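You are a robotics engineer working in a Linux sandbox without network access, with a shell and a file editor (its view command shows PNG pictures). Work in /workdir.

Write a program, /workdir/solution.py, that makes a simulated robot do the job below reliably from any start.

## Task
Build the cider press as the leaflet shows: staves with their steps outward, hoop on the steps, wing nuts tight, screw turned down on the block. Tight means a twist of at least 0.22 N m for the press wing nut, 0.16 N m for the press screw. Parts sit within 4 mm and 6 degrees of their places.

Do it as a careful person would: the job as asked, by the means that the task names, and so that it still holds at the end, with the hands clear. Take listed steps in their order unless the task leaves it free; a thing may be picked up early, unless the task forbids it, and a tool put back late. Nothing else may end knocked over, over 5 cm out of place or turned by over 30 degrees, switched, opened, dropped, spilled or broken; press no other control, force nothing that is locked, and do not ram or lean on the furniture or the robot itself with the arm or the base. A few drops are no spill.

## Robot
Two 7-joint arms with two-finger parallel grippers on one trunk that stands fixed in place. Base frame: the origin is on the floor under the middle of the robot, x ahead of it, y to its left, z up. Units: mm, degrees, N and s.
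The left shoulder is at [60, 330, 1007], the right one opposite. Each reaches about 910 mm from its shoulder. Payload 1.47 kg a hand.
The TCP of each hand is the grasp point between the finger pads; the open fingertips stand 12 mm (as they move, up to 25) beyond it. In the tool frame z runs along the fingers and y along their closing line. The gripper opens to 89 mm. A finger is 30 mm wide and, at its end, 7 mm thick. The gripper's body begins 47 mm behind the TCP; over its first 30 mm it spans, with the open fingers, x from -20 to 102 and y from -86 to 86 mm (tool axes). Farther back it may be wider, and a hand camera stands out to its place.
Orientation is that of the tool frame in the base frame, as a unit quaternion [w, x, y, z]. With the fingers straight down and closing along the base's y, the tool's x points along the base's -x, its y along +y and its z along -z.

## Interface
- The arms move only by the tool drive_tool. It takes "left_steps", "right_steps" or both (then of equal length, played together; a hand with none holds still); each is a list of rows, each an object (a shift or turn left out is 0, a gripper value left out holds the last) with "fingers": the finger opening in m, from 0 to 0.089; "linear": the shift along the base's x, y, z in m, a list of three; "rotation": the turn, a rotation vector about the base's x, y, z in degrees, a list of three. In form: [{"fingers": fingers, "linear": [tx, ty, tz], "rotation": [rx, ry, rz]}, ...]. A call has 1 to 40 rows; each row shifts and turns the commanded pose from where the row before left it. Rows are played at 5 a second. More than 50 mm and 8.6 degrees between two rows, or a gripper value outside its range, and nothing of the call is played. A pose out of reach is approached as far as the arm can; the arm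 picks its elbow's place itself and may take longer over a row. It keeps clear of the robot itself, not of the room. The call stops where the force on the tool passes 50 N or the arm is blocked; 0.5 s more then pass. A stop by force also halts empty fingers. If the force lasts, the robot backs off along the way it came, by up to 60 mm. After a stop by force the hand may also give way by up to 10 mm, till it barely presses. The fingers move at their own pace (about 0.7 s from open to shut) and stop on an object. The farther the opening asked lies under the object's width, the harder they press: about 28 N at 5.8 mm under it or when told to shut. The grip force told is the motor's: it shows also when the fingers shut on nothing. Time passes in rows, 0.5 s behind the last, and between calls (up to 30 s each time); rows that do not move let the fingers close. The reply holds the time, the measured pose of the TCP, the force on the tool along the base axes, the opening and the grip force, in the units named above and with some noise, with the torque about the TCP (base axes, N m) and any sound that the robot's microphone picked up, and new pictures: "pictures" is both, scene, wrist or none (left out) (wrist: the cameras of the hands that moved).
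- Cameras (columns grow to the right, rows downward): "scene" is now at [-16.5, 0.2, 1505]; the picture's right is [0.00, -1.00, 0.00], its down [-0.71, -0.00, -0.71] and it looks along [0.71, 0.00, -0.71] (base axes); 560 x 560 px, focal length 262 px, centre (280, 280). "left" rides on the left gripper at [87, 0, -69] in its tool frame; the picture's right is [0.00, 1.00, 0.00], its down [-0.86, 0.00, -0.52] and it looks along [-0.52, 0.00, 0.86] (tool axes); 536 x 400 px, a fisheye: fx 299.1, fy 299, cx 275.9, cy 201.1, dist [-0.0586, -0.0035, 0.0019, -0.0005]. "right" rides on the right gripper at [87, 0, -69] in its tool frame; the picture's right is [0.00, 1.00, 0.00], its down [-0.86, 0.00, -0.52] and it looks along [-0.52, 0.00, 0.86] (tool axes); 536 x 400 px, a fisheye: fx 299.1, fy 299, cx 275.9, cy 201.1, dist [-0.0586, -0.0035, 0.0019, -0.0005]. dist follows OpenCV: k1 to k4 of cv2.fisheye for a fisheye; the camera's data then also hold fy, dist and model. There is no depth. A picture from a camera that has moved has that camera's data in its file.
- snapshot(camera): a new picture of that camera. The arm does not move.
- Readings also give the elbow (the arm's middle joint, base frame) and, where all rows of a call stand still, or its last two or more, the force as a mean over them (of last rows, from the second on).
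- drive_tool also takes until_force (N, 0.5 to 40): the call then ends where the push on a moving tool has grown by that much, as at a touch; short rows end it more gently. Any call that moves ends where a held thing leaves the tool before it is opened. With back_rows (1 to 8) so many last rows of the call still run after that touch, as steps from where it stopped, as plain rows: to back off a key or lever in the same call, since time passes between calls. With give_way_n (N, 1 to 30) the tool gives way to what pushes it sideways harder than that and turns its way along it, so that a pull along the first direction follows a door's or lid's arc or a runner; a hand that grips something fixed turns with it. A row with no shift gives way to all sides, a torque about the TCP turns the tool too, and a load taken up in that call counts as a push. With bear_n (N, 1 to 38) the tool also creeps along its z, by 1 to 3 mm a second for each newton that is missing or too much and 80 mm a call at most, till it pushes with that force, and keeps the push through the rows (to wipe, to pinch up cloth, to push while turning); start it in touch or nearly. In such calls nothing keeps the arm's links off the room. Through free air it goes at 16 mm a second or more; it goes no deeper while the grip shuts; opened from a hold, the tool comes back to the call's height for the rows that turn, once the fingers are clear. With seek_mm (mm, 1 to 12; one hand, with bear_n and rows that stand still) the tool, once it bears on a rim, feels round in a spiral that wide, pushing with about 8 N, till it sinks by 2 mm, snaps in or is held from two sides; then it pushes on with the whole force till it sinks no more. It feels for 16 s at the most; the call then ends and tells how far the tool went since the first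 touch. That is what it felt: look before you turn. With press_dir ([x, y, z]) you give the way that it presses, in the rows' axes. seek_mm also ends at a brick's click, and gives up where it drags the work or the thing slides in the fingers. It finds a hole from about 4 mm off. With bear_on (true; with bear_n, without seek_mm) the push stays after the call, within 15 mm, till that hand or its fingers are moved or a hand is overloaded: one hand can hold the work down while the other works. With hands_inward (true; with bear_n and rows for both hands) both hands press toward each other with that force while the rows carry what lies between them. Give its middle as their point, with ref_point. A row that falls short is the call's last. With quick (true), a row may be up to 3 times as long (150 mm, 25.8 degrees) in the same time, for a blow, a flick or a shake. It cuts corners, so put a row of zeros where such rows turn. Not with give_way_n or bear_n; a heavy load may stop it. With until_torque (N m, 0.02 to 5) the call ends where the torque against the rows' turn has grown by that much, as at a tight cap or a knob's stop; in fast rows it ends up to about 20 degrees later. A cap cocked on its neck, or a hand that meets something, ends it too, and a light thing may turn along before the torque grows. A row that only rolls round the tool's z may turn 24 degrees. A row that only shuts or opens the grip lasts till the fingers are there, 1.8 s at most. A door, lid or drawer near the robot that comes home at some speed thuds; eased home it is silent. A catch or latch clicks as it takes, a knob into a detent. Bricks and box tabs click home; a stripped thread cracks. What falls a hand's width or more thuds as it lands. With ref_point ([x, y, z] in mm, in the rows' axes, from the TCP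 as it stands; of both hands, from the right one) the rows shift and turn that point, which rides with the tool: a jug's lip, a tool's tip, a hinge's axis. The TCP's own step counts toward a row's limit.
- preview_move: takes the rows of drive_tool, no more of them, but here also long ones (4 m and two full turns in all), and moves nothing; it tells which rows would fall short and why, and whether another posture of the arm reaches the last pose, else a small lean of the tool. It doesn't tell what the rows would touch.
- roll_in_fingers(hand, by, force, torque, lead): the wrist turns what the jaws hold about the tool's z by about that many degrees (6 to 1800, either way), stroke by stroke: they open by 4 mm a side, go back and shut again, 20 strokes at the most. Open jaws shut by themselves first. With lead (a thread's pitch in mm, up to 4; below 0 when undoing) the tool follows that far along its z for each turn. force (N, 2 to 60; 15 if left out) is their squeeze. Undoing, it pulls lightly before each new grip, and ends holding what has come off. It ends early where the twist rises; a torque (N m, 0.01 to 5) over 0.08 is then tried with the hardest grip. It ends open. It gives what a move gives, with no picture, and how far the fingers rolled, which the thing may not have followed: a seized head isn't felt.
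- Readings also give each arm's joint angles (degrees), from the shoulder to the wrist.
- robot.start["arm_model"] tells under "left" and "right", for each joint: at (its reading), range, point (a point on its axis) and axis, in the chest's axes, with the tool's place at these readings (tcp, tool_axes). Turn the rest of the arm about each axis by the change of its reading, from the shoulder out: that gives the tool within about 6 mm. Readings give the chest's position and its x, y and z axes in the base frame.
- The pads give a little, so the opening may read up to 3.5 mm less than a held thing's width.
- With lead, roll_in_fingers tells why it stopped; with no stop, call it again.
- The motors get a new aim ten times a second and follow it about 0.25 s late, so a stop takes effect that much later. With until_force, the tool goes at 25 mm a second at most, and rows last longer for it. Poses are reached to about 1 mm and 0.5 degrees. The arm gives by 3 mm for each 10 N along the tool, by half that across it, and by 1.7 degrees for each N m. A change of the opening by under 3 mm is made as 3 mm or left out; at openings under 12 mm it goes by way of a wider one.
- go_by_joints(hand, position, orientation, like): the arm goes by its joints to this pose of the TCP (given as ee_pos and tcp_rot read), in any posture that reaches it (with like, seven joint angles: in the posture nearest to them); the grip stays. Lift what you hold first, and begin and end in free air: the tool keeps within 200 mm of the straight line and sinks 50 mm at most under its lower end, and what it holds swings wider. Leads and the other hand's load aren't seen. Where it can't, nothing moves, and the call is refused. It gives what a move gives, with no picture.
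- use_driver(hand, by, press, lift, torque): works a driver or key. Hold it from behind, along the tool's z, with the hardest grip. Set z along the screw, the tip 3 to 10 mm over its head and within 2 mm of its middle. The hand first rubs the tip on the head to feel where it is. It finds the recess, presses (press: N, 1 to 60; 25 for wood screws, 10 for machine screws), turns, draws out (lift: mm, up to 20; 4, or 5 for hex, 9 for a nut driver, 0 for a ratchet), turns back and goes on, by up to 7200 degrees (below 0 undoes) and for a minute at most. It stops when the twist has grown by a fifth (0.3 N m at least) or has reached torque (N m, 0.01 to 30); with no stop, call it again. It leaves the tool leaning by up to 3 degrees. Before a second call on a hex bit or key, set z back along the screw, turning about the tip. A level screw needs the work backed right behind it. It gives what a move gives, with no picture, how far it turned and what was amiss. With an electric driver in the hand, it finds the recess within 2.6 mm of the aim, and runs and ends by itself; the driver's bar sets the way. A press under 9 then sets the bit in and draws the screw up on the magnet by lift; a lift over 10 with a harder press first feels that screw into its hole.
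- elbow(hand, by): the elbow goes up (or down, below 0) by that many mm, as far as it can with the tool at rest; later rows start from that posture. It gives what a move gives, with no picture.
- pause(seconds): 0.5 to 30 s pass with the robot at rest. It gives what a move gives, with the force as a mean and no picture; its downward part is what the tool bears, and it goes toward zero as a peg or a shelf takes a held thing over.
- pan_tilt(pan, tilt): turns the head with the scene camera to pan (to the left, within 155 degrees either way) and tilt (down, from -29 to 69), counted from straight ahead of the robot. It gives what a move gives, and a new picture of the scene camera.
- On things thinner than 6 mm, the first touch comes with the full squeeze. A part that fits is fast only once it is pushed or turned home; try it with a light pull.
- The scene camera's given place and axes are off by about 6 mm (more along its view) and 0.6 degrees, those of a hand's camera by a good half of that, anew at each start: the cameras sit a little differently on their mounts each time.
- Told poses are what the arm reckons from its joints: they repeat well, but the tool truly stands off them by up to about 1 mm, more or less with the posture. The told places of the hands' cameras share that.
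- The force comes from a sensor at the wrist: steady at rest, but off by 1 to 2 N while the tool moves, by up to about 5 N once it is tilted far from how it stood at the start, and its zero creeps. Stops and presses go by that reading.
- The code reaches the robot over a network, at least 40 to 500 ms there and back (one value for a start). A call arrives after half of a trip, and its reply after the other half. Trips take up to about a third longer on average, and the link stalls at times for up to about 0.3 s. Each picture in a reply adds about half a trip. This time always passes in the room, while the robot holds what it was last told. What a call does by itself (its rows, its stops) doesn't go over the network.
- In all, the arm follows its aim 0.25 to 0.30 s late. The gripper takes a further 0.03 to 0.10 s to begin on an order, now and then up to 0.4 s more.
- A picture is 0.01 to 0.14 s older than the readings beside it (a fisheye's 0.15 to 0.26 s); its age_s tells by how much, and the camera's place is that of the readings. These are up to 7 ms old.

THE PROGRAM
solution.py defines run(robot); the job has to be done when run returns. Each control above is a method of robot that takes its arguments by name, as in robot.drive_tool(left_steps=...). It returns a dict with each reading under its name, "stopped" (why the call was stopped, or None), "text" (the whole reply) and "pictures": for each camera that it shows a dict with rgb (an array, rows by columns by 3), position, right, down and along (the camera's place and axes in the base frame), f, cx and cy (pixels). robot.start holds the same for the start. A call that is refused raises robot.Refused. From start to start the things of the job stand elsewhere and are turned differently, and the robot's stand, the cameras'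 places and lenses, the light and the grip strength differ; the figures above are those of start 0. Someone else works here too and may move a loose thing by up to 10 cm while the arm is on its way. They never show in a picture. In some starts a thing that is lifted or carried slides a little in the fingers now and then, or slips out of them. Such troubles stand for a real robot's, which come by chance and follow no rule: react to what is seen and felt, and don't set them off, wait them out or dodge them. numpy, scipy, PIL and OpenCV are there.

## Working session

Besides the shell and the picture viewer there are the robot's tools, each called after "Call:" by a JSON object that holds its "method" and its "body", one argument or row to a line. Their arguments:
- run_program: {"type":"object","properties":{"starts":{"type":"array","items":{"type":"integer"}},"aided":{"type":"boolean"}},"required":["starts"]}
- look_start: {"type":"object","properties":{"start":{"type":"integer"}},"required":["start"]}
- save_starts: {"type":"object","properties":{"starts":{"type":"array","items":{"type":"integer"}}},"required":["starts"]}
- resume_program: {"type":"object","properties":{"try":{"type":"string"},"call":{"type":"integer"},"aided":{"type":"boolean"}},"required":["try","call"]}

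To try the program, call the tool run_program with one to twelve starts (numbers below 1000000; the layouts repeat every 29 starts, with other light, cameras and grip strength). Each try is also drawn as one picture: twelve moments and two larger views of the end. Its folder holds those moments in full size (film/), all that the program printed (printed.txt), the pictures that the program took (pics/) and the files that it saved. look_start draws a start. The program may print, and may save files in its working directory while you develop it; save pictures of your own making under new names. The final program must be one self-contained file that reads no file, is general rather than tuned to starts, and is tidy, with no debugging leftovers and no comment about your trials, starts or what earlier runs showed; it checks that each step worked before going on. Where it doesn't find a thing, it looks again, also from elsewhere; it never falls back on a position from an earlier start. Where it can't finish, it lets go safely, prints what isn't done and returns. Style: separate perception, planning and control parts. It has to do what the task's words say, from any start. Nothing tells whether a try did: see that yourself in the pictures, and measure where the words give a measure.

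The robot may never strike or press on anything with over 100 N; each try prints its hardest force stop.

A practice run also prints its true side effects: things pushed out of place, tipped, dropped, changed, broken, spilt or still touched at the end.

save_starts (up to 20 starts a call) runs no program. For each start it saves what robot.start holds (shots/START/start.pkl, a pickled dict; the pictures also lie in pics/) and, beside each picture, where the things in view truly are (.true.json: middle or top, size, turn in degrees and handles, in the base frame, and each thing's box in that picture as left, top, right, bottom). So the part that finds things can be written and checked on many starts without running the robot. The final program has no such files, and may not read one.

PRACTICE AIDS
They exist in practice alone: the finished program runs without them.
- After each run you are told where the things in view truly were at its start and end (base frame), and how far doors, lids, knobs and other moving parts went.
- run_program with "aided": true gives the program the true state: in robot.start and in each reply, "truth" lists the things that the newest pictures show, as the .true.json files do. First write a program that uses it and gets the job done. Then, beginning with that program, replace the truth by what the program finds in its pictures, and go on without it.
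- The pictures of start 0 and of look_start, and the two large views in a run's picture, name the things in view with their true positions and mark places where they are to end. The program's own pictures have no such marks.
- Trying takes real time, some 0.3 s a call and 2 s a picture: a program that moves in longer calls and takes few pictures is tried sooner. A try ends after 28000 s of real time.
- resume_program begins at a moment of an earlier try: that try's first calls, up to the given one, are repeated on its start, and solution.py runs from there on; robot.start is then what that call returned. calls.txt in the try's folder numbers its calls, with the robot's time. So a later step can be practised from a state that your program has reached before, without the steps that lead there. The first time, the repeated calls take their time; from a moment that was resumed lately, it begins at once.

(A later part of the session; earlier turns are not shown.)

```bash
cd /workdir && cat src/h_control.py src/i_job.py
```

```text
# ======================================================================================
# Control: one arm
# ======================================================================================

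HOME_JOINTS = [0, -10, 0, 90, 0, 100, 0]


class Dropped(Trouble):
    """The held thing left the fingers."""


class Arm:
    def __init__(self, robot, side):
        self.robot, self.side = robot, side
        self.sign = 1 if side == 'left' else -1
        self.home = shift(480, 400 * self.sign, 1100) @ aimed(0, 20)
        self.mount, self.camera_places = Mount(), []
        self.load = self.held = None        # the thing in the fingers, and its pose in the tool frame
        self.note(robot.start)

    def note(self, reply):
        self.reply = reply
        w, x, y, z = self.read('tcp_rot')
        self.pose = shift(*self.read('ee_pos'))
        self.pose[:3, :3] = Rotation.from_quat([x, y, z, w]).as_matrix()

    def read(self, name):
        return np.array(self.reply[f'{self.side}_{name}'], float)

    @property
    def opening(self):
        return float(self.read('grip_width'))

    @property
    def state(self):
        return state_of(self.side, self.pose, self.sign * self.read('joint angles')[6])

    def body(self):
        """The hand with its load, in the tool frame."""
        hand = whole_hand(round(self.opening))
        return Shape(*hand.pieces, *self.load.shape.placed(self.held)) if self.load else hand

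    def rows(self, poses):
        poses = [self.pose, *poses]
        return [{'linear': ((b[:3, 3] - a[:3, 3]) / 1000).tolist(), 'rotation': turn_between(a, b).tolist()}
                for a, b in zip(poses, poses[1:])]

    def play(self, rows, look=False, **options):
        """Plays rows, and tells whether they ran to their end."""
        for k in range(0, len(rows), 40):
            wish = {'pictures': 'wrist'} if look and k + 40 >= len(rows) else {}
            self.note(self.robot.drive_tool(**{f'{self.side}_steps': rows[k:k + 40]}, **wish, **options))
            if self.reply['stopped']:
                if self.load and 'left the tool' in self.reply['stopped']:
                    raise Dropped(f'the {KINDS[self.load.shape].name} slipped out of the fingers')
                return False
        return True

    def reaches(self, poses):
        return 'every row is in reach' in self.robot.preview_move(**{f'{self.side}_steps': self.rows(poses)})

    def follow(self, poses):
        """Moves through free air."""
        if not self.play(self.rows(poses)):
            raise Trouble(f'the {self.side} arm was held up on its way')
        if np.linalg.norm(self.pose[:3, 3] - poses[-1][:3, 3]) > 6 or np.linalg.norm(turn_between(self.pose, poses[-1])) > 3:
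            raise Trouble(f'the {self.side} arm fell short')

    def line(self, goal, step):
        count = int(max(np.linalg.norm(goal[:3, 3] - self.pose[:3, 3]) / step,
                        np.linalg.norm(turn_between(self.pose, goal)) / min(step / 2, 8))) + 1
        return [blend(self.pose, goal, (k + 1) / count) for k in range(count)]

    def slide(self, goal, step=12.0):
        """A short, straight move."""
        self.follow(self.line(goal, step))

    def feel(self, goal, force=5.0, step=4.0):
        """A slow, straight move that ends at a touch; tells whether the way was free."""
        return self.play(self.rows(self.line(goal, step)), until_force=force)

    def set_fingers(self, opening):
        self.play([{'fingers': min(opening, FULL_OPENING) / 1000}])

    def rest(self):
        """Stands still for a moment, which gives steady readings of force and torque."""
        self.play([{}] * 2)

    def go_home(self):
        """Takes up the home pose by the joints, which also gives the elbow its best place."""
        x, y, z, w = Rotation.from_matrix(self.home[:3, :3]).as_quat().tolist()
        self.note(self.robot.go_by_joints(hand=self.side, position=self.home[:3, 3].tolist(),
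                                          orientation=[w, x, y, z], like=HOME_JOINTS))

    def look(self):
        """A picture by the hand's camera, taken at rest."""
        self.play([{}] * 2, look=True)
        picture = Picture(self.reply['pictures'][self.side], self.mount, self.opening)
        if self.mount.table is None:
            self.camera_places.append(inverse(self.pose) @ picture.told)
            places = np.array(self.camera_places)
            self.mount.told = shift(*places[:, :3, 3].mean(0))
            self.mount.told[:3, :3] = Rotation.from_matrix(places[:, :3, :3]).mean().as_matrix()
        self.pose = picture.tool
        return picture


# ======================================================================================
# Control: the job
# ======================================================================================

TABLE_HEIGHT = 740.0        # roughly; the pictures give it exactly
SUPPLIES = [LEAFLET, FULL_RACK, FULL_RACK, HOOP, BLOCK, BEAM, COLLAR, COLLAR, NUT, NUT, FULL_STAND]

# Views of the left hand as (point, distance, direction, tilt); those of the right are their mirror images.
TABLE_VIEWS = [((640, 400, 0), 390, 10, 31), ((850, 330, 0), 390, 0, 42), ((590, 60, 0), 390, -30, 31)]
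PRESS_VIEWS = [((0, -10, TRAY), 345, 15, 60), ((0, -10, TRAY), 340, -25, 45), ((0, -10, TRAY), 350, -60, 55)]

AS_TAKEN = (0.02, 0.4, 0.02, 0.3, 0.01, 0.3)  # spread of a held part's pose along the tool's axes
IN_HAND = (2.5, 0.4, 2.5, 0.5, 2.5, 0.6)    # the same after a small slide in the fingers
SLID = (7, 1, 9, 2, 9, 2)                   # and after a large one


class Thread:
    """A part that is turned home with the two fingers as a fork round its wings or bar.

    end: height of the part over the press's foot when it is home; twist: the torque to reach, N m.
    The fork's tips stand `level` over the part's underside, `gap` apart, and leave the part's way
    for the stroke back by opening to `wide` and rising by `hop`.
    """

    def __init__(self, pitch, end, twist, level, gap, wide, hop, tilt, ahead):
        self.pitch, self.end, self.twist = pitch, end, twist
        self.level, self.gap, self.wide, self.hop, self.tilt, self.ahead = level, gap, wide, hop, tilt, ahead


THREADS = {NUT: Thread(pitch=1.5, end=224, twist=0.42, level=14, gap=13, wide=46, hop=0, tilt=16, ahead=0),
           SCREW: Thread(pitch=2.5, end=170, twist=0.3, level=87, gap=29, wide=89, hop=18, tilt=26, ahead=4)}

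# The leaflet's steps: each part with its seat in the frame of the press.
STEPS = ([(STAVE, spin(z=angle) @ shift(SLOT_RING, 0, SLOT_FLOOR))
          for angle in (0, 30, 60, 90, 120, 150, -30, -60, -90, -120, -150, 180)]
         + [(HOOP, shift(z=SLOT_FLOOR + STEP_HEIGHT)), (BLOCK, shift(z=TRAY)), (BEAM, shift(z=SHOULDER))]
         + [(COLLAR, shift(0, side * POST_SPAN, 216)) for side in (1, -1)]
         + [(NUT, shift(0, side * POST_SPAN, 233)) for side in (1, -1)] + [(SCREW, shift(z=184.5))])


def hole_search(pitch):
    """Sideways offsets at which to try a hole, nearest first."""
    spots = [pitch * (i * toward(0) + j * toward(60)) for i in range(-3, 4) for j in range(-3, 4)]
    return sorted(spots, key=lambda spot: (round(np.linalg.norm(spot), 2), np.arctan2(spot[1], spot[0])))


def misfit(shape, pose, seat):
    """How far a part is from its seat, in mm at its middle and in degrees."""
    off = inverse(seat) @ pose
    turn = abs(wrap(heading(off), shape.period))
    return np.linalg.norm(carry(off, shape.middle) - shape.middle), max(lean(off), turn)


class Job:
    def __init__(self, robot):
        self.robot = robot
        self.arms = {side: Arm(robot, side) for side in SHOULDERS}
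        self.bench = None

    # ---- getting about

    def go(self, arm, goal, opening=None):
        """Takes a hand and its load to a pose by a free way, once the other arm is out of it."""
        self.make_way(arm)
        if opening is not None and abs(opening - arm.opening) > 2:
            arm.set_fingers(opening)
        router = Router(self.bench, arm.side, arm.body(), [arm.load], arm.state, state_of(arm.side, goal))
        for seed in range(3):
            way = router.way(seed)
            if way and arm.reaches(waypoints(way)):
                return arm.follow(router.poses(way))
        raise Trouble(f'the {arm.side} arm has no free way')

    def make_way(self, arm):
        for other in self.arms.values():
            if other is not arm:
                self.park(other)

    def park(self, arm):
        if np.linalg.norm(arm.pose[:3, 3] - arm.home[:3, 3]) > 10:
            self.go(arm, arm.home)
            arm.go_home()

    # ---- looking round

    def take_views(self, arm, views, origin):
        pictures = []
        for point, distance, direction, tilt in views:
            arm.slide(view_of(origin + np.multiply(point, (1, arm.sign, 1)), distance, arm.sign * direction, tilt), 45)
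            pictures.append(arm.look())
        arm.slide(arm.home, 45)
        return pictures

    def survey(self):
        """Finds the press, calibrates the hands' cameras on it and finds the parts."""
        for arm in self.arms.values():
            arm.go_home()
            arm.set_fingers(FULL_OPENING)
        pictures = [p for arm in self.arms.values() for p in self.take_views(arm, TABLE_VIEWS, TABLE_HEIGHT * UP)]
        learn_table_colour(pictures, TABLE_HEIGHT)
        press = find_press(pictures, TABLE_HEIGHT)
        if press is None:
            raise Trouble('the press was not found')
        pictures += [p for arm in self.arms.values() for p in self.take_views(arm, PRESS_VIEWS, press[:3, 3])]
        press = calibrate(pictures, press)
        if press is None:
            raise Trouble('the cameras could not be calibrated')
        self.bench = Bench(press)
        self.bench.take_stock(pictures, SUPPLIES)

    def see(self, picture, group, guess, spreads, axes=np.eye(4)):
        """A group of things in a picture, sought ever wider round a guess; None if it isn't there."""
        shape, blockers = joined(group), self.bench.blockers(*group)
        sightings = []
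        for spread in spreads:
            sightings.append(Sighting([picture], shape, guess, spread, blockers, axes))
            if sightings[-1].support > 0.6 and sightings[-1].quality > SURE:
                break
        seen = max(sightings, key=lambda seen: seen.quality)
        return seen if seen.quality > SURE else None

    def check_load(self, arm):
        """Updates how the load sits in the fingers; gives the picture from where the hand then stands.

        Two pictures from a little apart tell the load's edges from those behind it.
        """
        first, body = arm.look(), arm.body()
        steps = [carry(spin(z=heading(arm.pose)), [x, y, 3]) for x in (-9, 9) for y in (-4, 4)]
        arm.slide(max((moved(arm.pose, step) for step in steps),
                      key=lambda pose: self.bench.room(body, pose, [arm.load], 8) - strain(arm.side, pose)), 6)
        picture = arm.look()
        guess, steady = picture.tool @ arm.held, picture.steadied(first)
        seen = self.see(steady, [arm.load], guess, (AS_TAKEN,), picture.tool)
        self.see(steady, [arm.load], guess, (IN_HAND,), picture.tool)
        self.see(steady, [arm.load], guess, (SLID,), picture.tool)
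        if seen and seen.support > 0.55:
            arm.held = inverse(picture.tool) @ seen.pose
        arm.load.pose = picture.tool @ arm.held
        return picture

    def offset(self, picture):
        """How far the press seems shifted from this posture of the arm, whose reckoning is not exact."""
        press = self.bench.press
        seen = Sighting([picture], PRESS, press.pose, (0.8, 0.8, 0.4, 0.02, 0.02, 0.02), self.bench.blockers(press))
        return seen.pose @ inverse(press.pose) if seen.support > 0.3 else np.eye(4)

    # ---- taking

    def take(self, move):
        arm, thing, grip = self.arms[move.side], move.thing, move.grip
        self.go(arm, moved(thing.pose @ grip.pose, APPROACH * UP), grip.opening)
        picture, group = arm.look(), self.bench.group(thing)
        seen = self.see(picture, group, group[0].pose, ((1.5, 1.5, 0.5, 0.1, 0.1, 1), (5, 5, 0.5, 0.1, 0.1, 6)))
        if seen is None:
            raise Trouble(f'the {move.kind.name} is no longer where it was')
        relocate(group, seen.pose)
        if thing.holder:
            thing.pose = (self.see(picture, [thing], thing.pose, ((0.4, 0.4, 0.2, 0.15, 0.15, 1),)) or thing).pose
        tool = thing.pose @ grip.pose
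        arm.slide(moved(tool, 30 * UP))
        if not arm.feel(tool) and arm.pose[2, 3] > tool[2, 3] + 1.5:
            arm.slide(moved(tool, APPROACH * UP))
            raise Trouble(f'the fingers met something over the {move.kind.name}')
        arm.set_fingers(0)
        if not -3.5 < arm.opening - grip.width < 2:
            arm.set_fingers(grip.opening)
            arm.slide(moved(tool, APPROACH * UP))
            raise Trouble(f'the fingers missed the {move.kind.name}')
        arm.load, arm.held = thing, shift(*(inverse(arm.pose) @ tool)[:3, 3] * (1, 0, 1)) @ inverse(grip.pose)
        thing.holder = None
        arm.slide(moved(arm.pose, move.kind.lift * UP), 6)

    # ---- setting down

    def line_up(self, arm, move):
        """Brings the load just over its entry, by the camera; gives the seat as seen from there."""
        picture = self.check_load(arm)
        seat = self.offset(picture) @ move.seat if move.entry else move.seat
        goal = moved(seat, (move.entry + 5) * UP) @ inverse(arm.held)
        arm.slide(level_with(goal, arm.pose), 6)
        arm.slide(goal, 4)
        return seat

    def height(self, arm, seat):
        """How far the load is over a seat."""
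        return (arm.pose @ arm.held)[2, 3] - seat[2, 3]

    def enter(self, arm, move, seat, tries):
        """Feels for the hole round the place where it was seen; tells whether the load went in."""
        bottom = moved(seat, (max(move.entry - 10, move.drop) - 0.5) * UP) @ inverse(arm.held)
        for count, aside in enumerate(hole_search(move.kind.pitch)[:tries]):
            goal = moved(bottom, aside)
            if count:
                arm.follow([moved(arm.pose, 2 * UP), over] + [level_with(goal, over)] * 2)
            arm.feel(goal, 3.5, 2)
            if self.height(arm, seat) < move.entry - 4.3:
                return True
            over = moved(arm.pose, 4 * UP)
        arm.slide(over, 4)
        return False

    def lower(self, arm, move, seat, idle_force):
        """Lowers the load to where it is let go, giving way to what rubs on it."""
        for _ in range(5):
            left = self.height(arm, seat) - move.drop
            if left < 0.8 or arm.feel(moved(arm.pose, -(left + (0 if move.drop else 1.5)) * UP)):
                return
            if self.height(arm, seat) - move.drop < 2:
                return
            arm.rest()
            aside = (arm.read('contact_force') - idle_force) * (1, 1, 0) * 0.15
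            arm.slide(moved(arm.pose, np.clip(aside, -1, 1) + 0.8 * UP))

    def let_go(self, arm, grip):
        """Opens the fingers as far as there is room, and draws the hand up."""
        thing, arm.load = arm.load, None
        thing.pose = arm.pose @ arm.held
        openings = np.linspace(grip.opening, grip.width + 5, 4)
        arm.set_fingers(next((o for o in openings if self.bench.fine_room(whole_hand(round(o)), arm.pose, [thing]) > 2),
                             openings[-1]))
        up = next((moved(arm.pose, rise * UP) for rise in (APPROACH, 35) if stretch(arm.side, moved(arm.pose, rise * UP)) < FULL_STRETCH),
                  moved(arm.pose, 25 * UP))
        arm.slide(up, 6)

    def set_down(self, move):
        arm, thing = self.arms[move.side], move.thing
        self.go(arm, moved(move.seat, (move.entry + HOVER) * UP) @ inverse(arm.held))
        for tries in (7, 37):
            arm.slide(moved(arm.pose, (move.entry + HOVER - self.height(arm, move.seat)) * UP), 6)
            seat = self.line_up(arm, move)
            arm.rest()
            idle_force = arm.read('contact_force')
            if not move.entry or self.enter(arm, move, seat, tries):
                break
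        else:
            raise Trouble(f'the {move.kind.name} does not go in')
        self.lower(arm, move, seat, idle_force)
        self.let_go(arm, move.grip)
        picture = arm.look()
        seen = self.see(picture, [thing], seat, ((1, 1, 1, 0.7, 0.7, 1), (2, 2, 6, 3, 3, 3)))
        if seen is None:
            raise Trouble(f'the {move.kind.name} is not where it was set down')
        thing.pose = seen.pose
        if move.entry and misfit(thing.shape, seen.pose, seat) < (3.2, 0):
            thing.pose = move.seat @ spin(z=wrap(heading(seen.pose) - heading(move.seat), thing.shape.period))
        return misfit(thing.shape, seen.pose, seat)

    # ---- the steps

    def choose(self, things, seats, entry):
        """The best move toward a seat that the arm can make."""
        mover = Mover(self.bench)
        for plan in (mover.best, mover.detours):
            for _, move in plan(things, seats, entry):
                arm = self.arms[move.side]
                self.make_way(arm)
                stops = [moved(move.thing.pose @ move.grip.pose, rise * UP) for rise in (APPROACH, 0)]
                stops += [moved(move.seat @ move.grip.pose, rise * UP) for rise in (move.entry + HOVER, move.drop)]
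                if arm.reaches(waypoints([arm.state] + [state_of(move.side, stop) for stop in stops])):
                    return move
        raise Trouble(f'no grip brings the {KINDS[things[0].shape].name} to its place')

    def fit(self, shape, seat):
        """Brings a part of this shape to its seat."""
        kind = KINDS[shape]
        for _ in range(3):
            move = self.choose(self.bench.loose(shape), [seat @ spin(z=turn) for turn in kind.turns], kind.entry)
            self.take(move)
            off, turned = self.set_down(move)
            if move.entry:
                if off > 3.2 or turned > 5:
                    raise Trouble(f'the {kind.name} sits {off:.1f} mm and {turned:.1f} degrees off')
                move.thing.fitted = True
                return move.thing
        raise Trouble(f'the {kind.name} could not be brought within reach')

    def twist(self, arm, axis):
        """The torque on the tool about an upright axis."""
        lever = (arm.pose[:3, 3] - axis) / 1000
        return arm.read('wrist_torque')[2] + np.cross(lever, arm.read('contact_force'))[2]

    def screw_home(self, thing, seat):
        """Turns a nut or the screw down, half a turn at a stroke, and tightens it."""
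        thread, name = THREADS[thing.shape], KINDS[thing.shape].name
        axis, level = seat[:3, 3] * (1, 1, 0), thing.pose[2, 3]
        end = self.bench.height + thread.end
        arm = self.arms['left' if axis[1] > self.bench.press.pose[1, 3] + 50 else 'right']
        direction = bearing(arm.side, axis)

        def fork(roll, rise=0.0):
            point = axis + (max(level, end) + thread.level + rise) * UP + thread.ahead * toward(direction)
            return moved(aimed(direction, thread.tilt) @ spin(z=roll) @ shift(z=-fingertip(thread.gap)), point)

        def roll_to(start, stop, step, **options):
            count = int(abs(stop - start) / step) + 1
            free = arm.play([{'rotation': (arm.pose[:3, 2] * (stop - start) / count).tolist()}] * count, **options)
            return free, stop + wrap(heading(inverse(fork(stop)) @ arm.pose))

        roll = wrap(direction - heading(thing.pose) - 10, 180) + 10
        self.go(arm, fork(roll, 35), thread.wide)
        for _ in range(int(2 * (level - end) / thread.pitch) + 8):
            arm.slide(fork(roll), 8)
            arm.set_fingers(thread.gap)
            idle = self.twist(arm, axis)
            free, reached = roll_to(roll, 100, 15, until_torque=0.15)
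            level -= (reached - roll) / 360 * thread.pitch
            if not free:
                break
            arm.set_fingers(thread.wide)
            if thread.hop:
                arm.slide(fork(100, thread.hop))
            roll = roll_to(100, -80, 23)[1]
        else:
            raise Trouble(f'the {name} does not come tight')
        for _ in range(25):
            arm.rest()
            loaded = self.twist(arm, axis)
            if loaded - idle > thread.twist:
                break
            reached = roll_to(reached, reached + 2, 3)[1]
        roll_to(reached, reached - 8, 3)
        arm.rest()
        twist = loaded - self.twist(arm, axis)
        arm.set_fingers(thread.wide)
        arm.slide(moved(arm.pose, 35 * UP), 8)
        guess = shift(*axis[:2], end) @ spin(z=direction - reached)
        seen = self.see(arm.look(), [thing], guess, ((0.7, 0.7, 1, 0.3, 0.3, 8), (1, 1, 6, 0.5, 0.5, 15)))
        thing.pose = seen.pose if seen else guess
        return twist

    def step(self, shape, seat):
        seat = self.bench.press.pose @ seat
        thing = self.fit(shape, seat)
        if shape in THREADS:
            self.screw_home(thing, seat)

    def build(self):
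        self.survey()
        for shape, seat in STEPS:
            self.step(shape, seat)
        for arm in self.arms.values():
            self.park(arm)


def run(robot):
    Job(robot).build()
```

```bash
cd /workdir && cat dev/dbg.py build.py dev/pv.py dev/l.sh dev/m.py dev/sub.py
```

```text
# ---------------- development wrapper ----------------
import pickle, time, traceback, base64
np.set_printoptions(suppress=True, precision=1, linewidth=200)
NAMES = {v: k for k, v in list(globals().items()) if isinstance(v, Shape)}
LOG = open('log.txt', 'w'); T0 = time.time(); ST = {'n': 0, 't': 0, 'pic': 0, 'k': 0}
def log(*a): print('%4d %5.0f' % (ST['n'], ST['t']), *a, file=LOG, flush=True)
class Proxy:
    def __init__(s, r): s.r = r; s.start = r.start; s.Refused = r.Refused
    def __getattr__(s, name):
        f = getattr(s.r, name)
        def g(**k):
            ST['n'] += 1; out = f(**k); ST['t'] = out.get('time', ST['t']); ST['truth'] = out.get('truth') or ST.get('truth')
            extra = [l for l in out['text'].split('\n') if not l.startswith(('left_', 'right_', 'time', 'chest', 'head', 'every row', 'truth', 'left joints', 'right joints'))]
            if name == 'drive_tool' and (extra or 'until_force' in k):
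                h = 'left' if 'left_steps' in k else 'right'
                log('    >', h[0], np.array(out[h + '_ee_pos']), 'F', out[h + '_contact_force'], 'M', out[h + '_wrist_torque'], 'w', out[h + '_grip_width'], [e[:12] + e[28:75] if e.startswith('stopped') else e[:120] for e in extra])
            elif extra: log('    >', name, [e[:200] for e in extra])
            return out
        return g
def six(P, Q): return np.r_[P[:3, 3] - Q[:3, 3], turn_between(Q, P)]
def overlay(picture, shape, pose, blockers, name):
    o = Outline(picture, shape, pose, picture.hand() + blockers); L = inverse(picture.pose) @ pose
    im = cv2.resize(picture.raw[:, :, ::-1], None, fx=2, fy=2, interpolation=cv2.INTER_CUBIC)
    if len(o.points) > 3:
        o.match(L, 2); good = (np.abs(o.misses(L)) < .9) & (o.strength > .3)
        for p, g in zip(o.project(L)[0], good): cv2.circle(im, tuple(int(v) for v in np.rint(((p + .5) * 2 - .5) * 8)), 7, (255, 255, 0) if g else (255, 0, 255), -1, cv2.LINE_AA, 3)
    cv2.imwrite(name + '.jpg', im)
_pi = Picture.__init__
def pi(s, data, *a):
    _pi(s, data, *a); s.raw = np.asarray(data['rgb']); s.data = data; s.n = ST['n']
Picture.__init__ = pi
_sd = Picture.steadied
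def sd(s, o):
    p = _sd(s, o); p.other = o.data; return p
Picture.steadied = sd
def truth_of(arm):
    ts = ST.get('truth') or []; ts = ts['things'] if isinstance(ts, dict) else ts; m = arm.load.middle
    t = min(ts, key=lambda t: np.linalg.norm(m - t.get('centre', [0, 0, 0])), default=None)
    return ('est-true', m - t['centre'], 'tilt %.1f/%s' % (lean(arm.load.pose), t.get('tilt'))) if t and 'centre' in t and np.linalg.norm(m - t['centre']) < 40 else ()
_si = Sighting.__init__
def si(s, pictures, shape, guess, spread, blockers, axes=np.eye(4)):
    _si(s, pictures, shape, guess, spread, blockers, axes); d = six(s.pose, guess); d = np.r_[d[:3] @ axes[:3, :3], d[3:] @ axes[:3, :3]]
    if len(pictures) == 1 or s.quality > .2: log('   see', NAMES.get(shape, '?'), len(pictures), 'd', d, 's%.2f a%.2f n%d' % (s.support, s.agreement, s.count), 'err', s.error, s.pose[:3, 3] if len(pictures) > 1 else '')
    if len(pictures) == 1:
        p = pictures[0]; ST['k'] += 1; name = 'o%04d_%s_%d' % (p.n, NAMES.get(shape, 'x'), ST['k'])
        if shape is not PRESS or s.support < .5: overlay(p, shape, s.pose, blockers, name)
        pickle.dump(dict(data=p.data, other=getattr(p, 'other', None), pieces=None if shape in NAMES else [(type(q).__name__, vars(q)) for q in shape.pieces], opening=p.opening, mount=vars(p.mount), shape=NAMES.get(shape), guess=guess, spread=spread, blockers=[(NAMES.get(a), b) for a, b in blockers], axes=axes, pose=s.pose), open(name + '.pkl', 'wb'))
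Sighting.__init__ = si
def wrapm(cls, name, before=None, after=None):
    f = getattr(cls, name)
    def g(s, *a, **k):
        if before: log(name, *before(s, *a))
        try: out = f(s, *a, **k)
        except Trouble as e: log('!!', name, repr(e)); raise
        if after: log(' ' + name, '->', *after(s, out, *a))
        return out
    setattr(cls, name, g)
def desc(m):
    a, z = m.thing.pose @ m.grip.pose, m.seat @ m.grip.pose
    return (m.kind.name, m.side, m.thing.pose[:3, 3], 'to', m.seat[:3, 3], 'h%.0f>%.0f tilt%.0f w%d drop%.0f st%.0f/%.0f' % (state_of(m.side, a)[3], state_of(m.side, z)[3], np.degrees(np.arcsin(z[2, 0])), m.grip.width, m.drop, stretch(m.side, a), stretch(m.side, moved(z, (m.entry + HOVER) * UP))))
wrapm(Job, 'take', lambda s, m: desc(m), lambda s, o, m: ('w', s.arms[m.side].opening, 'q', s.arms[m.side].read('joint angles').round(), 'F', s.arms[m.side].read('contact_force')))
wrapm(Job, 'check_load', None, lambda s, o, arm: truth_of(arm))
wrapm(Job, 'enter', None, lambda s, o, arm, m, seat, *a: (o, 'h%.1f' % s.height(arm, seat)))
wrapm(Job, 'lower', None, lambda s, o, arm, m, seat, *a: ('h%.1f' % s.height(arm, seat),))
wrapm(Job, 'set_down', None, lambda s, o, m: (np.array(o),))
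wrapm(Job, 'screw_home', None, lambda s, o, *a: (o,))
wrapm(Job, 'twist', None, lambda s, o, *a: ('%.3f' % o,))
def save(job, k):
    pickle.dump(dict(k=k, n=ST['n'], t=ST['t'], things=[(NAMES[t.shape], t.pose, t.fitted, job.bench.things.index(t.holder) if t.holder else None) for t in job.bench.things], mounts={h: vars(a.mount) for h, a in job.arms.items()}), open('state%02d.pkl' % k, 'wb'))
_step = Job.step
def step(s, shape, seat, *a):
    k = next(i for i, x in enumerate(STEPS) if x[1] is seat); save(s, k); log('== step', k, NAMES[shape], 'real %.0f' % (time.time() - T0)); ST['step'] = k
    if k >= LAST: raise SystemExit
    return _step(s, shape, seat, *a)
Job.step = step
_run = run
def run(robot):
    global STEPS
    if STATE:
        st = pickle.loads(base64.b64decode(STATE)); ST['n'] = st['n']
        def survey(job):
            job.bench = Bench(st['things'][0][1])
            for n, p, f, h in st['things'][1:]: t = Thing(globals()[n], p, h and job.bench.things[h]); t.fitted = f; job.bench.things.append(t)
            for h, a in job.arms.items(): vars(a.mount).update(st['mounts'][h])
        Job.survey = survey; st2 = Job.step
        Job.step = lambda s, shape, seat, *a: st2(s, shape, seat, *a) if next(i for i, x in enumerate(STEPS) if x[1] is seat) >= st['k'] else None
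    try: _run(Proxy(robot)); print('end')
    except SystemExit: print('stopped at', LAST)
    except Exception as e: isinstance(e, Trouble) or traceback.print_exc(file=LOG); print('step', ST.get('step'), repr(e)[:200])
    log('real %.0f' % (time.time() - T0)); LOG.close()
#!/usr/bin/env python3
"""build.py            -> final solution.py;   build.py dbg [LAST] [run step] -> with the development wrapper (and a state to resume from)"""
import sys,glob,base64,pickle
s=''.join(open(f).read() for f in sorted(glob.glob('/workdir/src/[a-z]_*.py')))
if len(sys.argv)>1:
    st=None
    if len(sys.argv)>3:
        raw=open(f'/workdir/runs/{sys.argv[3]}/state{int(sys.argv[4]):02d}.pkl','rb').read(); d=pickle.loads(raw); print('resume at call',d['n'],'time',d['t']); st=base64.b64encode(raw)
    s+=f'\nLAST={sys.argv[2] if len(sys.argv)>2 else 99}\nSTATE={st!r}\n'+open('/workdir/dev/dbg.py').read()
open('/workdir/solution.py','w').write(s); compile(s,'solution.py','exec')
# dev helpers on top of the src modules
import glob,pickle,json,sys,time
for f in sorted(glob.glob('/workdir/src/[a-z]_*.py')): exec(compile(open(f).read(),f,'exec'))
np.set_printoptions(suppress=True,precision=2,linewidth=170)
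def toolpose(rd,h):
    q=rd[h+'_tcp_rot']; T=shift(*rd[h+'_ee_pos']); T[:3,:3]=Rotation.from_quat(list(q[1:])+[q[0]]).as_matrix(); return T
def loadpics(run,names):
    mounts={'left':Mount(),'right':Mount()}; out={}; acc={'left':[],'right':[]}
    for n in names:
        d=pickle.load(open(f'/workdir/runs/{run}/{n}.pkl','rb')); rd=d['read']
        h=min(('left','right'),key=lambda h:np.linalg.norm(np.array(rd[h+'_ee_pos'])-d['pic']['position']))
        p=Picture(d['pic'],mounts[h],rd[h+'_grip_width']); p.h=h; p.truth=d.get('truth'); p.raw=d['pic']['rgb']; out[n]=p; acc[h].append(inverse(toolpose(rd,h))@p.told)
    for h in acc:
        if acc[h]:
            m=shift(*np.median([a[:3,3] for a in acc[h]],0)); m[:3,:3]=Rotation.from_matrix([a[:3,:3] for a in acc[h]]).mean().as_matrix(); mounts[h].told=m
    return out,mounts
def draw(items,scale=4,pad=12,maxs=520):
    "items: list of (outline, local pose) of one picture"
    pic=items[0][0].picture; px=np.vstack([o.project(l)[0] for o,l in items if len(o.points)] or [np.array([[268.,200]])])
    lo=np.maximum(px.min(0)-pad,0).astype(int); hi=np.minimum(px.max(0)+pad,pic.size).astype(int); scale=min(scale,maxs/(hi-lo).max())
    im=np.clip(pic.raw,0,255).astype(np.uint8)[lo[1]:hi[1],lo[0]:hi[0],::-1]; im=cv2.resize(im,None,fx=scale,fy=scale,interpolation=cv2.INTER_CUBIC)
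    for o,l in items:
        if not len(o.points): continue
        good=(np.abs(o.misses(l))<.9)&(o.strength>.3)
        for p,g in zip(o.project(l)[0],good): cv2.circle(im,tuple(np.rint(((p-lo+.5)*scale-.5)*8).astype(int)),7,(255,255,0) if g else (255,0,255),-1,cv2.LINE_AA,3)
    return im
def sheet(ims,cols,out='/workdir/v/a.png'):
    rows=[]
    for i in range(0,len(ims),cols):
        r=ims[i:i+cols]; h=max(m.shape[0] for m in r); rows.append(np.hstack([np.pad(m,((0,h-m.shape[0]+2),(0,2),(0,0))) for m in r]))
    w=max(r.shape[1] for r in rows); cv2.imwrite(out,np.vstack([np.pad(r,((0,0),(0,w-r.shape[1]),(0,0))) for r in rows]))
ZSD=30
def six(x): return shift(*x[:3])@spin(*x[3:6])
def bundle(pics,mounts,P0,verbose=False,fingers=False):
    outs=[];ps=[]
    for p in pics:
        o=Outline(p,PRESS,P0,p.hand()); L=inverse(p.pose)
        if len(o.points)<150: continue
        f=Fit([o],lambda x:[L@nudged(P0,x)],[4,4,3,.4,.4,.4]).search().settle()
        if verbose: print(f.x,f.support,f.count)
        if f.support>.5: outs.append(o);ps.append(p)
    n=len(ps)
    def place(x):
        P=nudged(P0,[x[0],x[1],x[2],0,0,x[3]]); E={'left':six(x[4:10]),'right':six(x[10:16])}
        return [inverse(moved(p.told,x[16+3*k:19+3*k])@E[p.h])@P for k,p in enumerate(ps)]
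    f=Fit(outs,place,[30,30,ZSD,10]+[3,3,3,.5,.5,.5]*2+[.1]*(3*n)).settle((0,0,0,2,2))
    x=f.x; mounts['left'].error=six(x[4:10]); mounts['right'].error=six(x[10:16]); P=nudged(P0,[x[0],x[1],x[2],0,0,x[3]])
    return P,f
def dimfit(make,prm,groups,free=(3,3,.01,.01,.01,3),it=5,show=True,reach=(4,3,2.5,2,2,2,2),jit=.4,sd=3.):
    """groups: list of [pose, pictures, blockers]; fits shape numbers prm (dict) and poses"""
    keys=list(prm); v=np.array([prm[k] for k in keys],float); nk=len(keys); mk=lambda v: make(**dict(zip(keys,v)))
    npic=sum(len(g[1]) for g in groups); J=np.zeros((npic,3))
    for r in reach[:it]:
        S=mk(v); dS=[mk(v+1e-3*u) for u in np.eye(nk)]; A=[];b=[];w=[];items=[];k=0
        for gi,g in enumerate(groups):
            for p in g[1]:
                P=moved(g[0],J[k]); o=Outline(p,S,P,p.hand()+list(g[2]),spacing=2.0137); L=inverse(p.pose)@P
                if len(o.points)>3:
                    o.match(L,r); m=o.misses(L); eye=inverse(L)[:3,3]; step=2.0137*np.linalg.norm(eye-S.middle)/p.focal[0]; M=np.zeros((len(m),nk+6*len(groups)+3*npic)); pts=o.points
                    for j,s in enumerate(dS):
                        q=s.edges(eye,step)[0]
                        if len(q)==len(o.keep) and np.abs(q[o.keep]-pts).max()<.1: o.points=q[o.keep]; M[:,j]=(o.misses(L)-m)/1e-3
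                    o.points=pts
                    for j in range(6): M[:,nk+6*gi+j]=(o.misses(inverse(p.pose)@nudged(P,1e-3*np.eye(6)[j]))-m)/1e-3
                    M[:,nk+6*len(groups)+3*k:][:,:3]=M[:,nk+6*gi:][:,:3]
                    A.append(M);b.append(m);w.append(o.strength);items.append((o,L))
                k+=1
        A=np.vstack(A);b=np.concatenate(b);w=np.concatenate(w); pr=np.r_[[sd]*nk,list(free)*len(groups),[jit/3]*(3*npic)]**-2.; d=np.zeros(A.shape[1]); x0=np.r_[np.zeros(nk+6*len(groups)),J.ravel()]
        for sc in (2,1,.6,.6):
            ww=w/(1+((b+A@d)/sc)**2); N=A.T@(A*ww[:,None])+np.diag(pr); d=-np.linalg.solve(N,A.T@(ww*b)+pr*x0)
        v=v+d[:nk]; J+=d[nk+6*len(groups):].reshape(-1,3)
        for gi,g in enumerate(groups): g[0]=nudged(g[0],d[nk+6*gi:][:6])
    e=np.sqrt(np.diag(np.linalg.inv(N)))
    print(', '.join(f'{k}={a:.2f}({b_:.2f})' for k,a,b_ in zip(keys,v,e)),'support',np.mean(w*(np.abs(b)<.9)).round(2))
    return dict(zip(keys,v)),items
def cal(s,run=None,names=None):
    P,E=pickle.load(open('/workdir/dev/cal.pkl','rb'))[s]
    pics,m=loadpics(run or (f'015_start{s}' if s!=1 else '004_start1'),names or ([h+str(i) for h in 'lr' for i in range(6)] if s!=1 else 'p0 p1 p2 p3 p4 k0 k1 k2 h0 h1 c0 b0 b1 w0 w1 n0 n1 leaf0 leaf1'.split()))
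    for h in m: m[h].error=E[h]
    learn_table_colour(list(pics.values()),740)
    return pics,P

def classes(p):
    c=p.colours(); im=sum(c[k][...,None]*np.array(v) for k,v in dict(table=(0,70,0),wood=(0,110,200),brass=(0,140,50),red=(0,0,255),dark=(255,0,0),steel=(255,255,255)).items())
    return np.clip(im*(.35+.65*p.free()[...,None]),0,255).astype(np.uint8)

def loadsight(f):
    "a Sighting pickle of the dev wrapper -> picture, dict"
    d=pickle.load(open(f,'rb')); m=Mount(); vars(m).update(d['mount']); p=Picture(d['data'],m,d['opening']); p.raw=np.asarray(d['data']['rgb'])
    if d.get('other') is not None: p=p.steadied(Picture(d['other'],m,d['opening']))
    d['blockers']=[(globals()[n],P) for n,P in d["blockers"]]
    if d['shape']: d['shape']=globals()[d['shape']]
    else:
        ps=[]
        for n,v in d['pieces']: q=object.__new__(globals()[n]); vars(q).update(v); ps.append(q)
        d['shape']=Shape(*ps)
    return p,d
#!/bin/bash
# l.sh run from [to] : log lines by call number
awk -v a=$2 -v b=${3:-99999} '$1>=a && $1<=b' /workdir/runs/$1/log.txt | sed -e 's/ err \[.*//' -e 's/  */ /g' -e 's/\[ /[/g' -e 's/ \[\]$//' -e 's/^ //' | cut -c1-${W:-170}
#!/usr/bin/env python3
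"m.py run cols scale name... : montage of overlays (prefix match); optional crop=x0,y0,x1,y1 (in original px)"
import sys,glob,cv2,numpy as np
run,cols,scale=sys.argv[1],int(sys.argv[2]),float(sys.argv[3]); crop=None; ims=[]
for n in sys.argv[4:]:
    if n.startswith('crop='): crop=[2*int(v) for v in n[5:].split(',')]; continue
    for f in sorted(glob.glob(f'/workdir/runs/{run}/{n}*.jpg')+glob.glob(f'/workdir/runs/{run}/{n}*.png')):
        im=cv2.imread(f)
        if f.endswith('png'): im=cv2.resize(im,None,fx=2,fy=2,interpolation=cv2.INTER_CUBIC)
        if crop: im=im[crop[1]:crop[3],crop[0]:crop[2]]
        im=cv2.resize(im,None,fx=scale/2,fy=scale/2,interpolation=cv2.INTER_AREA if scale<2 else cv2.INTER_CUBIC)
        cv2.putText(im,f.split('/')[-1][:-4],(3,12),0,.45,(0,255,0),1); ims.append(im)
rows=[]
for i in range(0,len(ims),cols):
    r=ims[i:i+cols]; h=max(m.shape[0] for m in r); rows.append(np.hstack([np.pad(m,((0,h-m.shape[0]+2),(0,2),(0,0))) for m in r]))
w=max(r.shape[1] for r in rows); cv2.imwrite('/workdir/v/a.png',np.vstack([np.pad(r,((0,0),(0,w-r.shape[1]),(0,0))) for r in rows]))
def sub(p,a,b):
    p='/workdir/'+p; s=open(p).read(); assert s.count(a)==1,(p,a,s.count(a)); open(p,'w').write(s.replace(a,b))
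def between(p,a,b,new):
    p='/workdir/'+p; s=open(p).read(); i=s.index(a); j=s.index(b,i) if b else len(s); open(p,'w').write(s[:i]+new+s[j:])
```

```bash
cd /workdir && ls runs/019_start4 | grep -v '^o0' | head -40; ls runs/019_start4/film; ls runs/020_start2 | grep -v '^o0'; tail -5 runs/019_start4/log.txt | cut -c1-250
```

```text
calls.txt
film
film.png
log.txt
pics
printed.txt
solution.py
state00.pkl
state01.pkl
state02.pkl
state03.pkl
state04.pkl
state05.pkl
state06.pkl
00_0s.png
01_18s.png
02_43s.png
03_60s.png
04_115s.png
05_144s.png
06_185s.png
07_217s.png
08_269s.png
09_315s.png
10_393s.png
11_441s.png
calls.txt
film
film.png
log.txt
pics
printed.txt
solution.py
 225   432     > l [615.6 361.1 875.2] F [0.5, -0.2, 0.0] M [0.04, 0.09, 0.01] w 42.0 []
 227   435  take -> w 28.1 q [-73.  21.  63. 130. -82.   7.  62.] F [ 0.5 -0.1 -0.5]
 229   441     > l [610.9 191.4 942.4] F [0.4, -0.6, -0.2] M [0.06, 0.08, 0.01] w 0.0 ['stopped in r: the held thing left the tool; the commanded p']
 229   441 !! set_down Dropped('the stave slipped out of the fingers')
 229   441 real 312
```

View /workdir/start0/pics/000_scene.png

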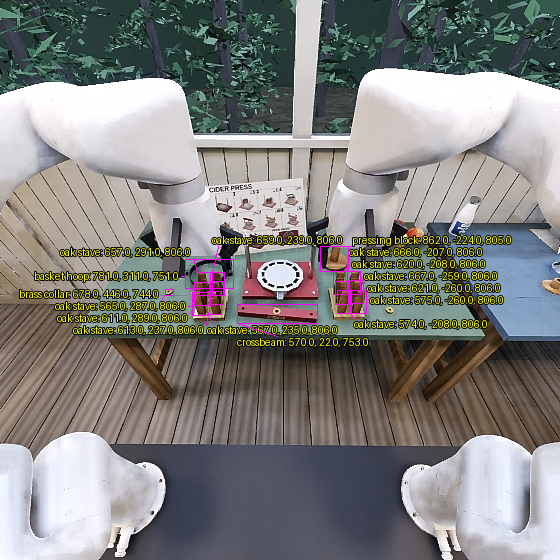

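View /workdir/runs/019_start4/film.png

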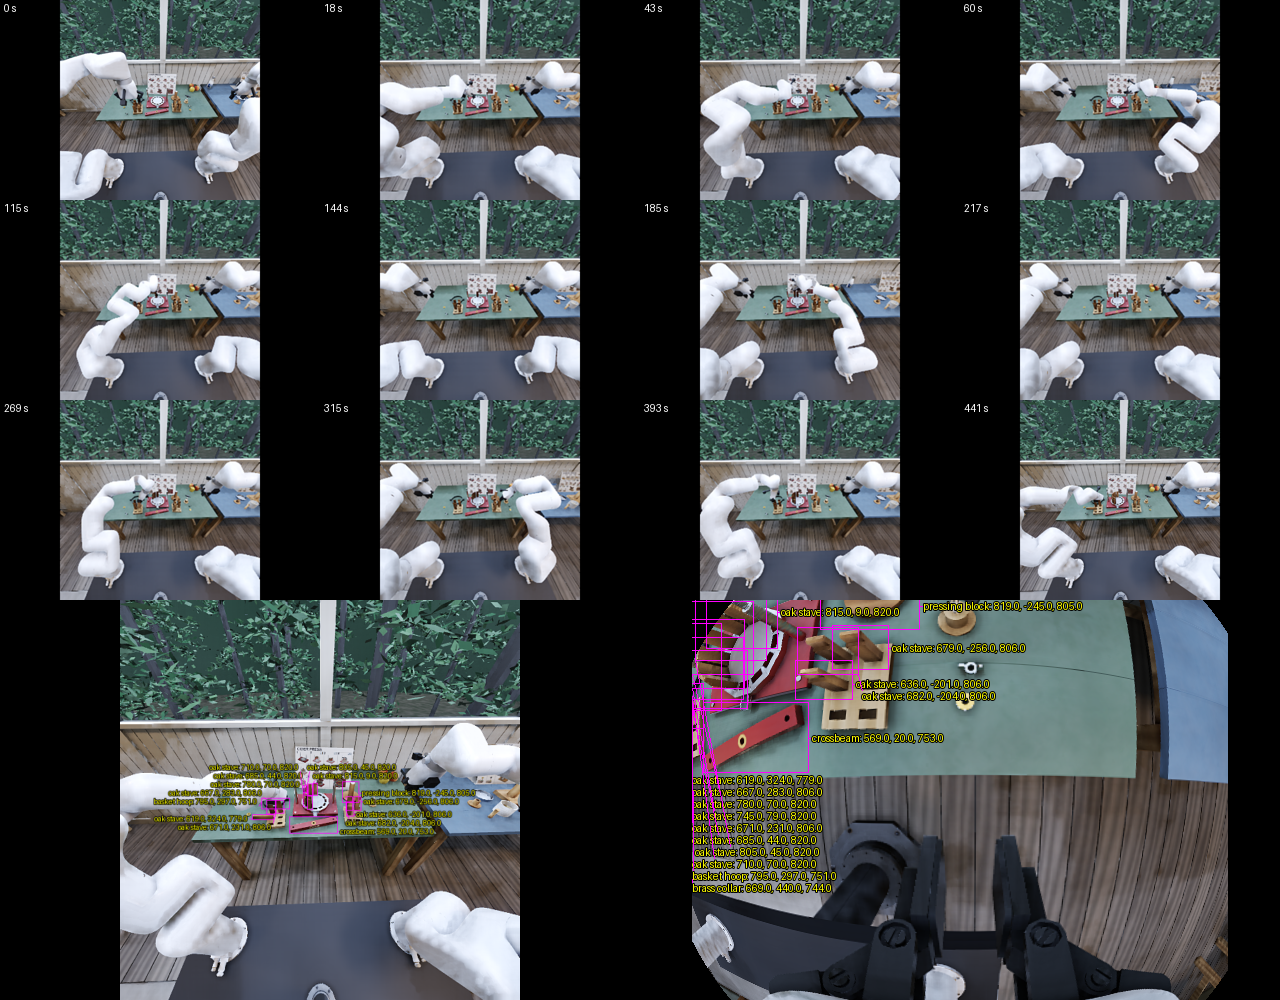

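```bash
cd /workdir
grep -h -B6 "check_load" runs/019_start3/log.txt | sed -e 's/ err \[.*//' -e 's/  */ /g' | grep -v '>.*F' | sed -n 1,14p; ls runs/019_start3/*.pkl | sed -n 1,12p; cat dev/t14.py | head -30
```

```text
 37 100 see STAVE 1 d [ 0.1 -0.1 -0.2 -0.1 -0. -0. ] s0.95 a0.89 n79
 48 126 see STAVE 1 d [-0. -1.4 -0. 0.6 0. -0.5] s0.55 a0.63 n222
 48 126 see STAVE 1 d [-1.6 -1.4 -0.3 0.6 -0.5 -0.5] s0.83 a0.63 n223
 48 126 see STAVE 1 d [-1.7 -1.5 -0.3 1. -0.6 0. ] s0.81 a0.63 n225
 48 126 check_load -> est-true [ 0.8 -1.3 0.6] tilt 0.0/1
--
 70 170 see STAVE 1 d [ 0.1 0.1 -0. 0. 0. -0.5] s0.73 a0.97 n82
 80 189 see STAVE 1 d [ 0. -0.3 0. 0. -0. -0. ] s0.60 a0.72 n68
 80 189 see STAVE 1 d [ 0.4 -0.4 1.2 0.2 0.4 -0.1] s0.75 a0.73 n70
 80 189 see STAVE 1 d [ 0.3 -0.3 1.4 0.2 0.4 -0.4] s0.76 a0.73 n71
 80 189 check_load -> est-true [ 0.8 0.2 -0.7] tilt 0.2/0
--
 95 215 see STAVE 1 d [-1.3 0.6 -0.1 0. 0. 0.3] s0.83 a0.74 n92
 105 233 see STAVE 1 d [ 0. 0.1 0. -0. -0. 0.1] s0.61 a0.72 n110
runs/019_start3/o0037_STAVE_2.pkl
runs/019_start3/o0037_x_1.pkl
runs/019_start3/o0048_PRESS_6.pkl
runs/019_start3/o0048_STAVE_3.pkl
runs/019_start3/o0048_STAVE_4.pkl
runs/019_start3/o0048_STAVE_5.pkl
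runs/019_start3/o0064_STAVE_7.pkl
runs/019_start3/o0070_STAVE_9.pkl
runs/019_start3/o0070_x_8.pkl
runs/019_start3/o0080_STAVE_10.pkl
runs/019_start3/o0080_STAVE_11.pkl
runs/019_start3/o0080_STAVE_12.pkl
exec(open('/workdir/dev/pv.py').read())
def make(c,h,t,H,S):
    L=np.hypot(c,h); a=np.degrees(np.arctan2(c,h))
    return Shape(Box(both(7),both(14),(0,S),'wood'),Box((-7,t-c),both(14),(S,H),'wood'),Box((-7,t),both(14),(S,H-h),'wood'),
        Box((-2.5,0),both(14),(0,L),'wood',shift(t,0,H-h)@spin(y=-a)))
groups=[]
import os
for f in sorted(glob.glob('/workdir/runs/017_start*/o*STAVE*.pkl')):
    p,d=loadsight(f)
    if d['spread'][0]!=1.5: continue
    s=Sighting([p],make(3,5,1,120,96),d['guess'],d['spread'],d['blockers']); print(f[-28:],(s.pose-d['guess'])[:3,3],'%.2f'%s.support,s.count)
    if s.support>.6: groups.append([s.pose,[p],d['blockers']])
for h in (3,6):
    prm,items=dimfit(make,dict(c=3,h=h,t=1,H=120,S=96),groups,free=(3,3,.5,.1,.1,3),reach=(3,2.5,2,2,2))
sheet([draw([i],maxs=330) for i in items[:12]],6)
```

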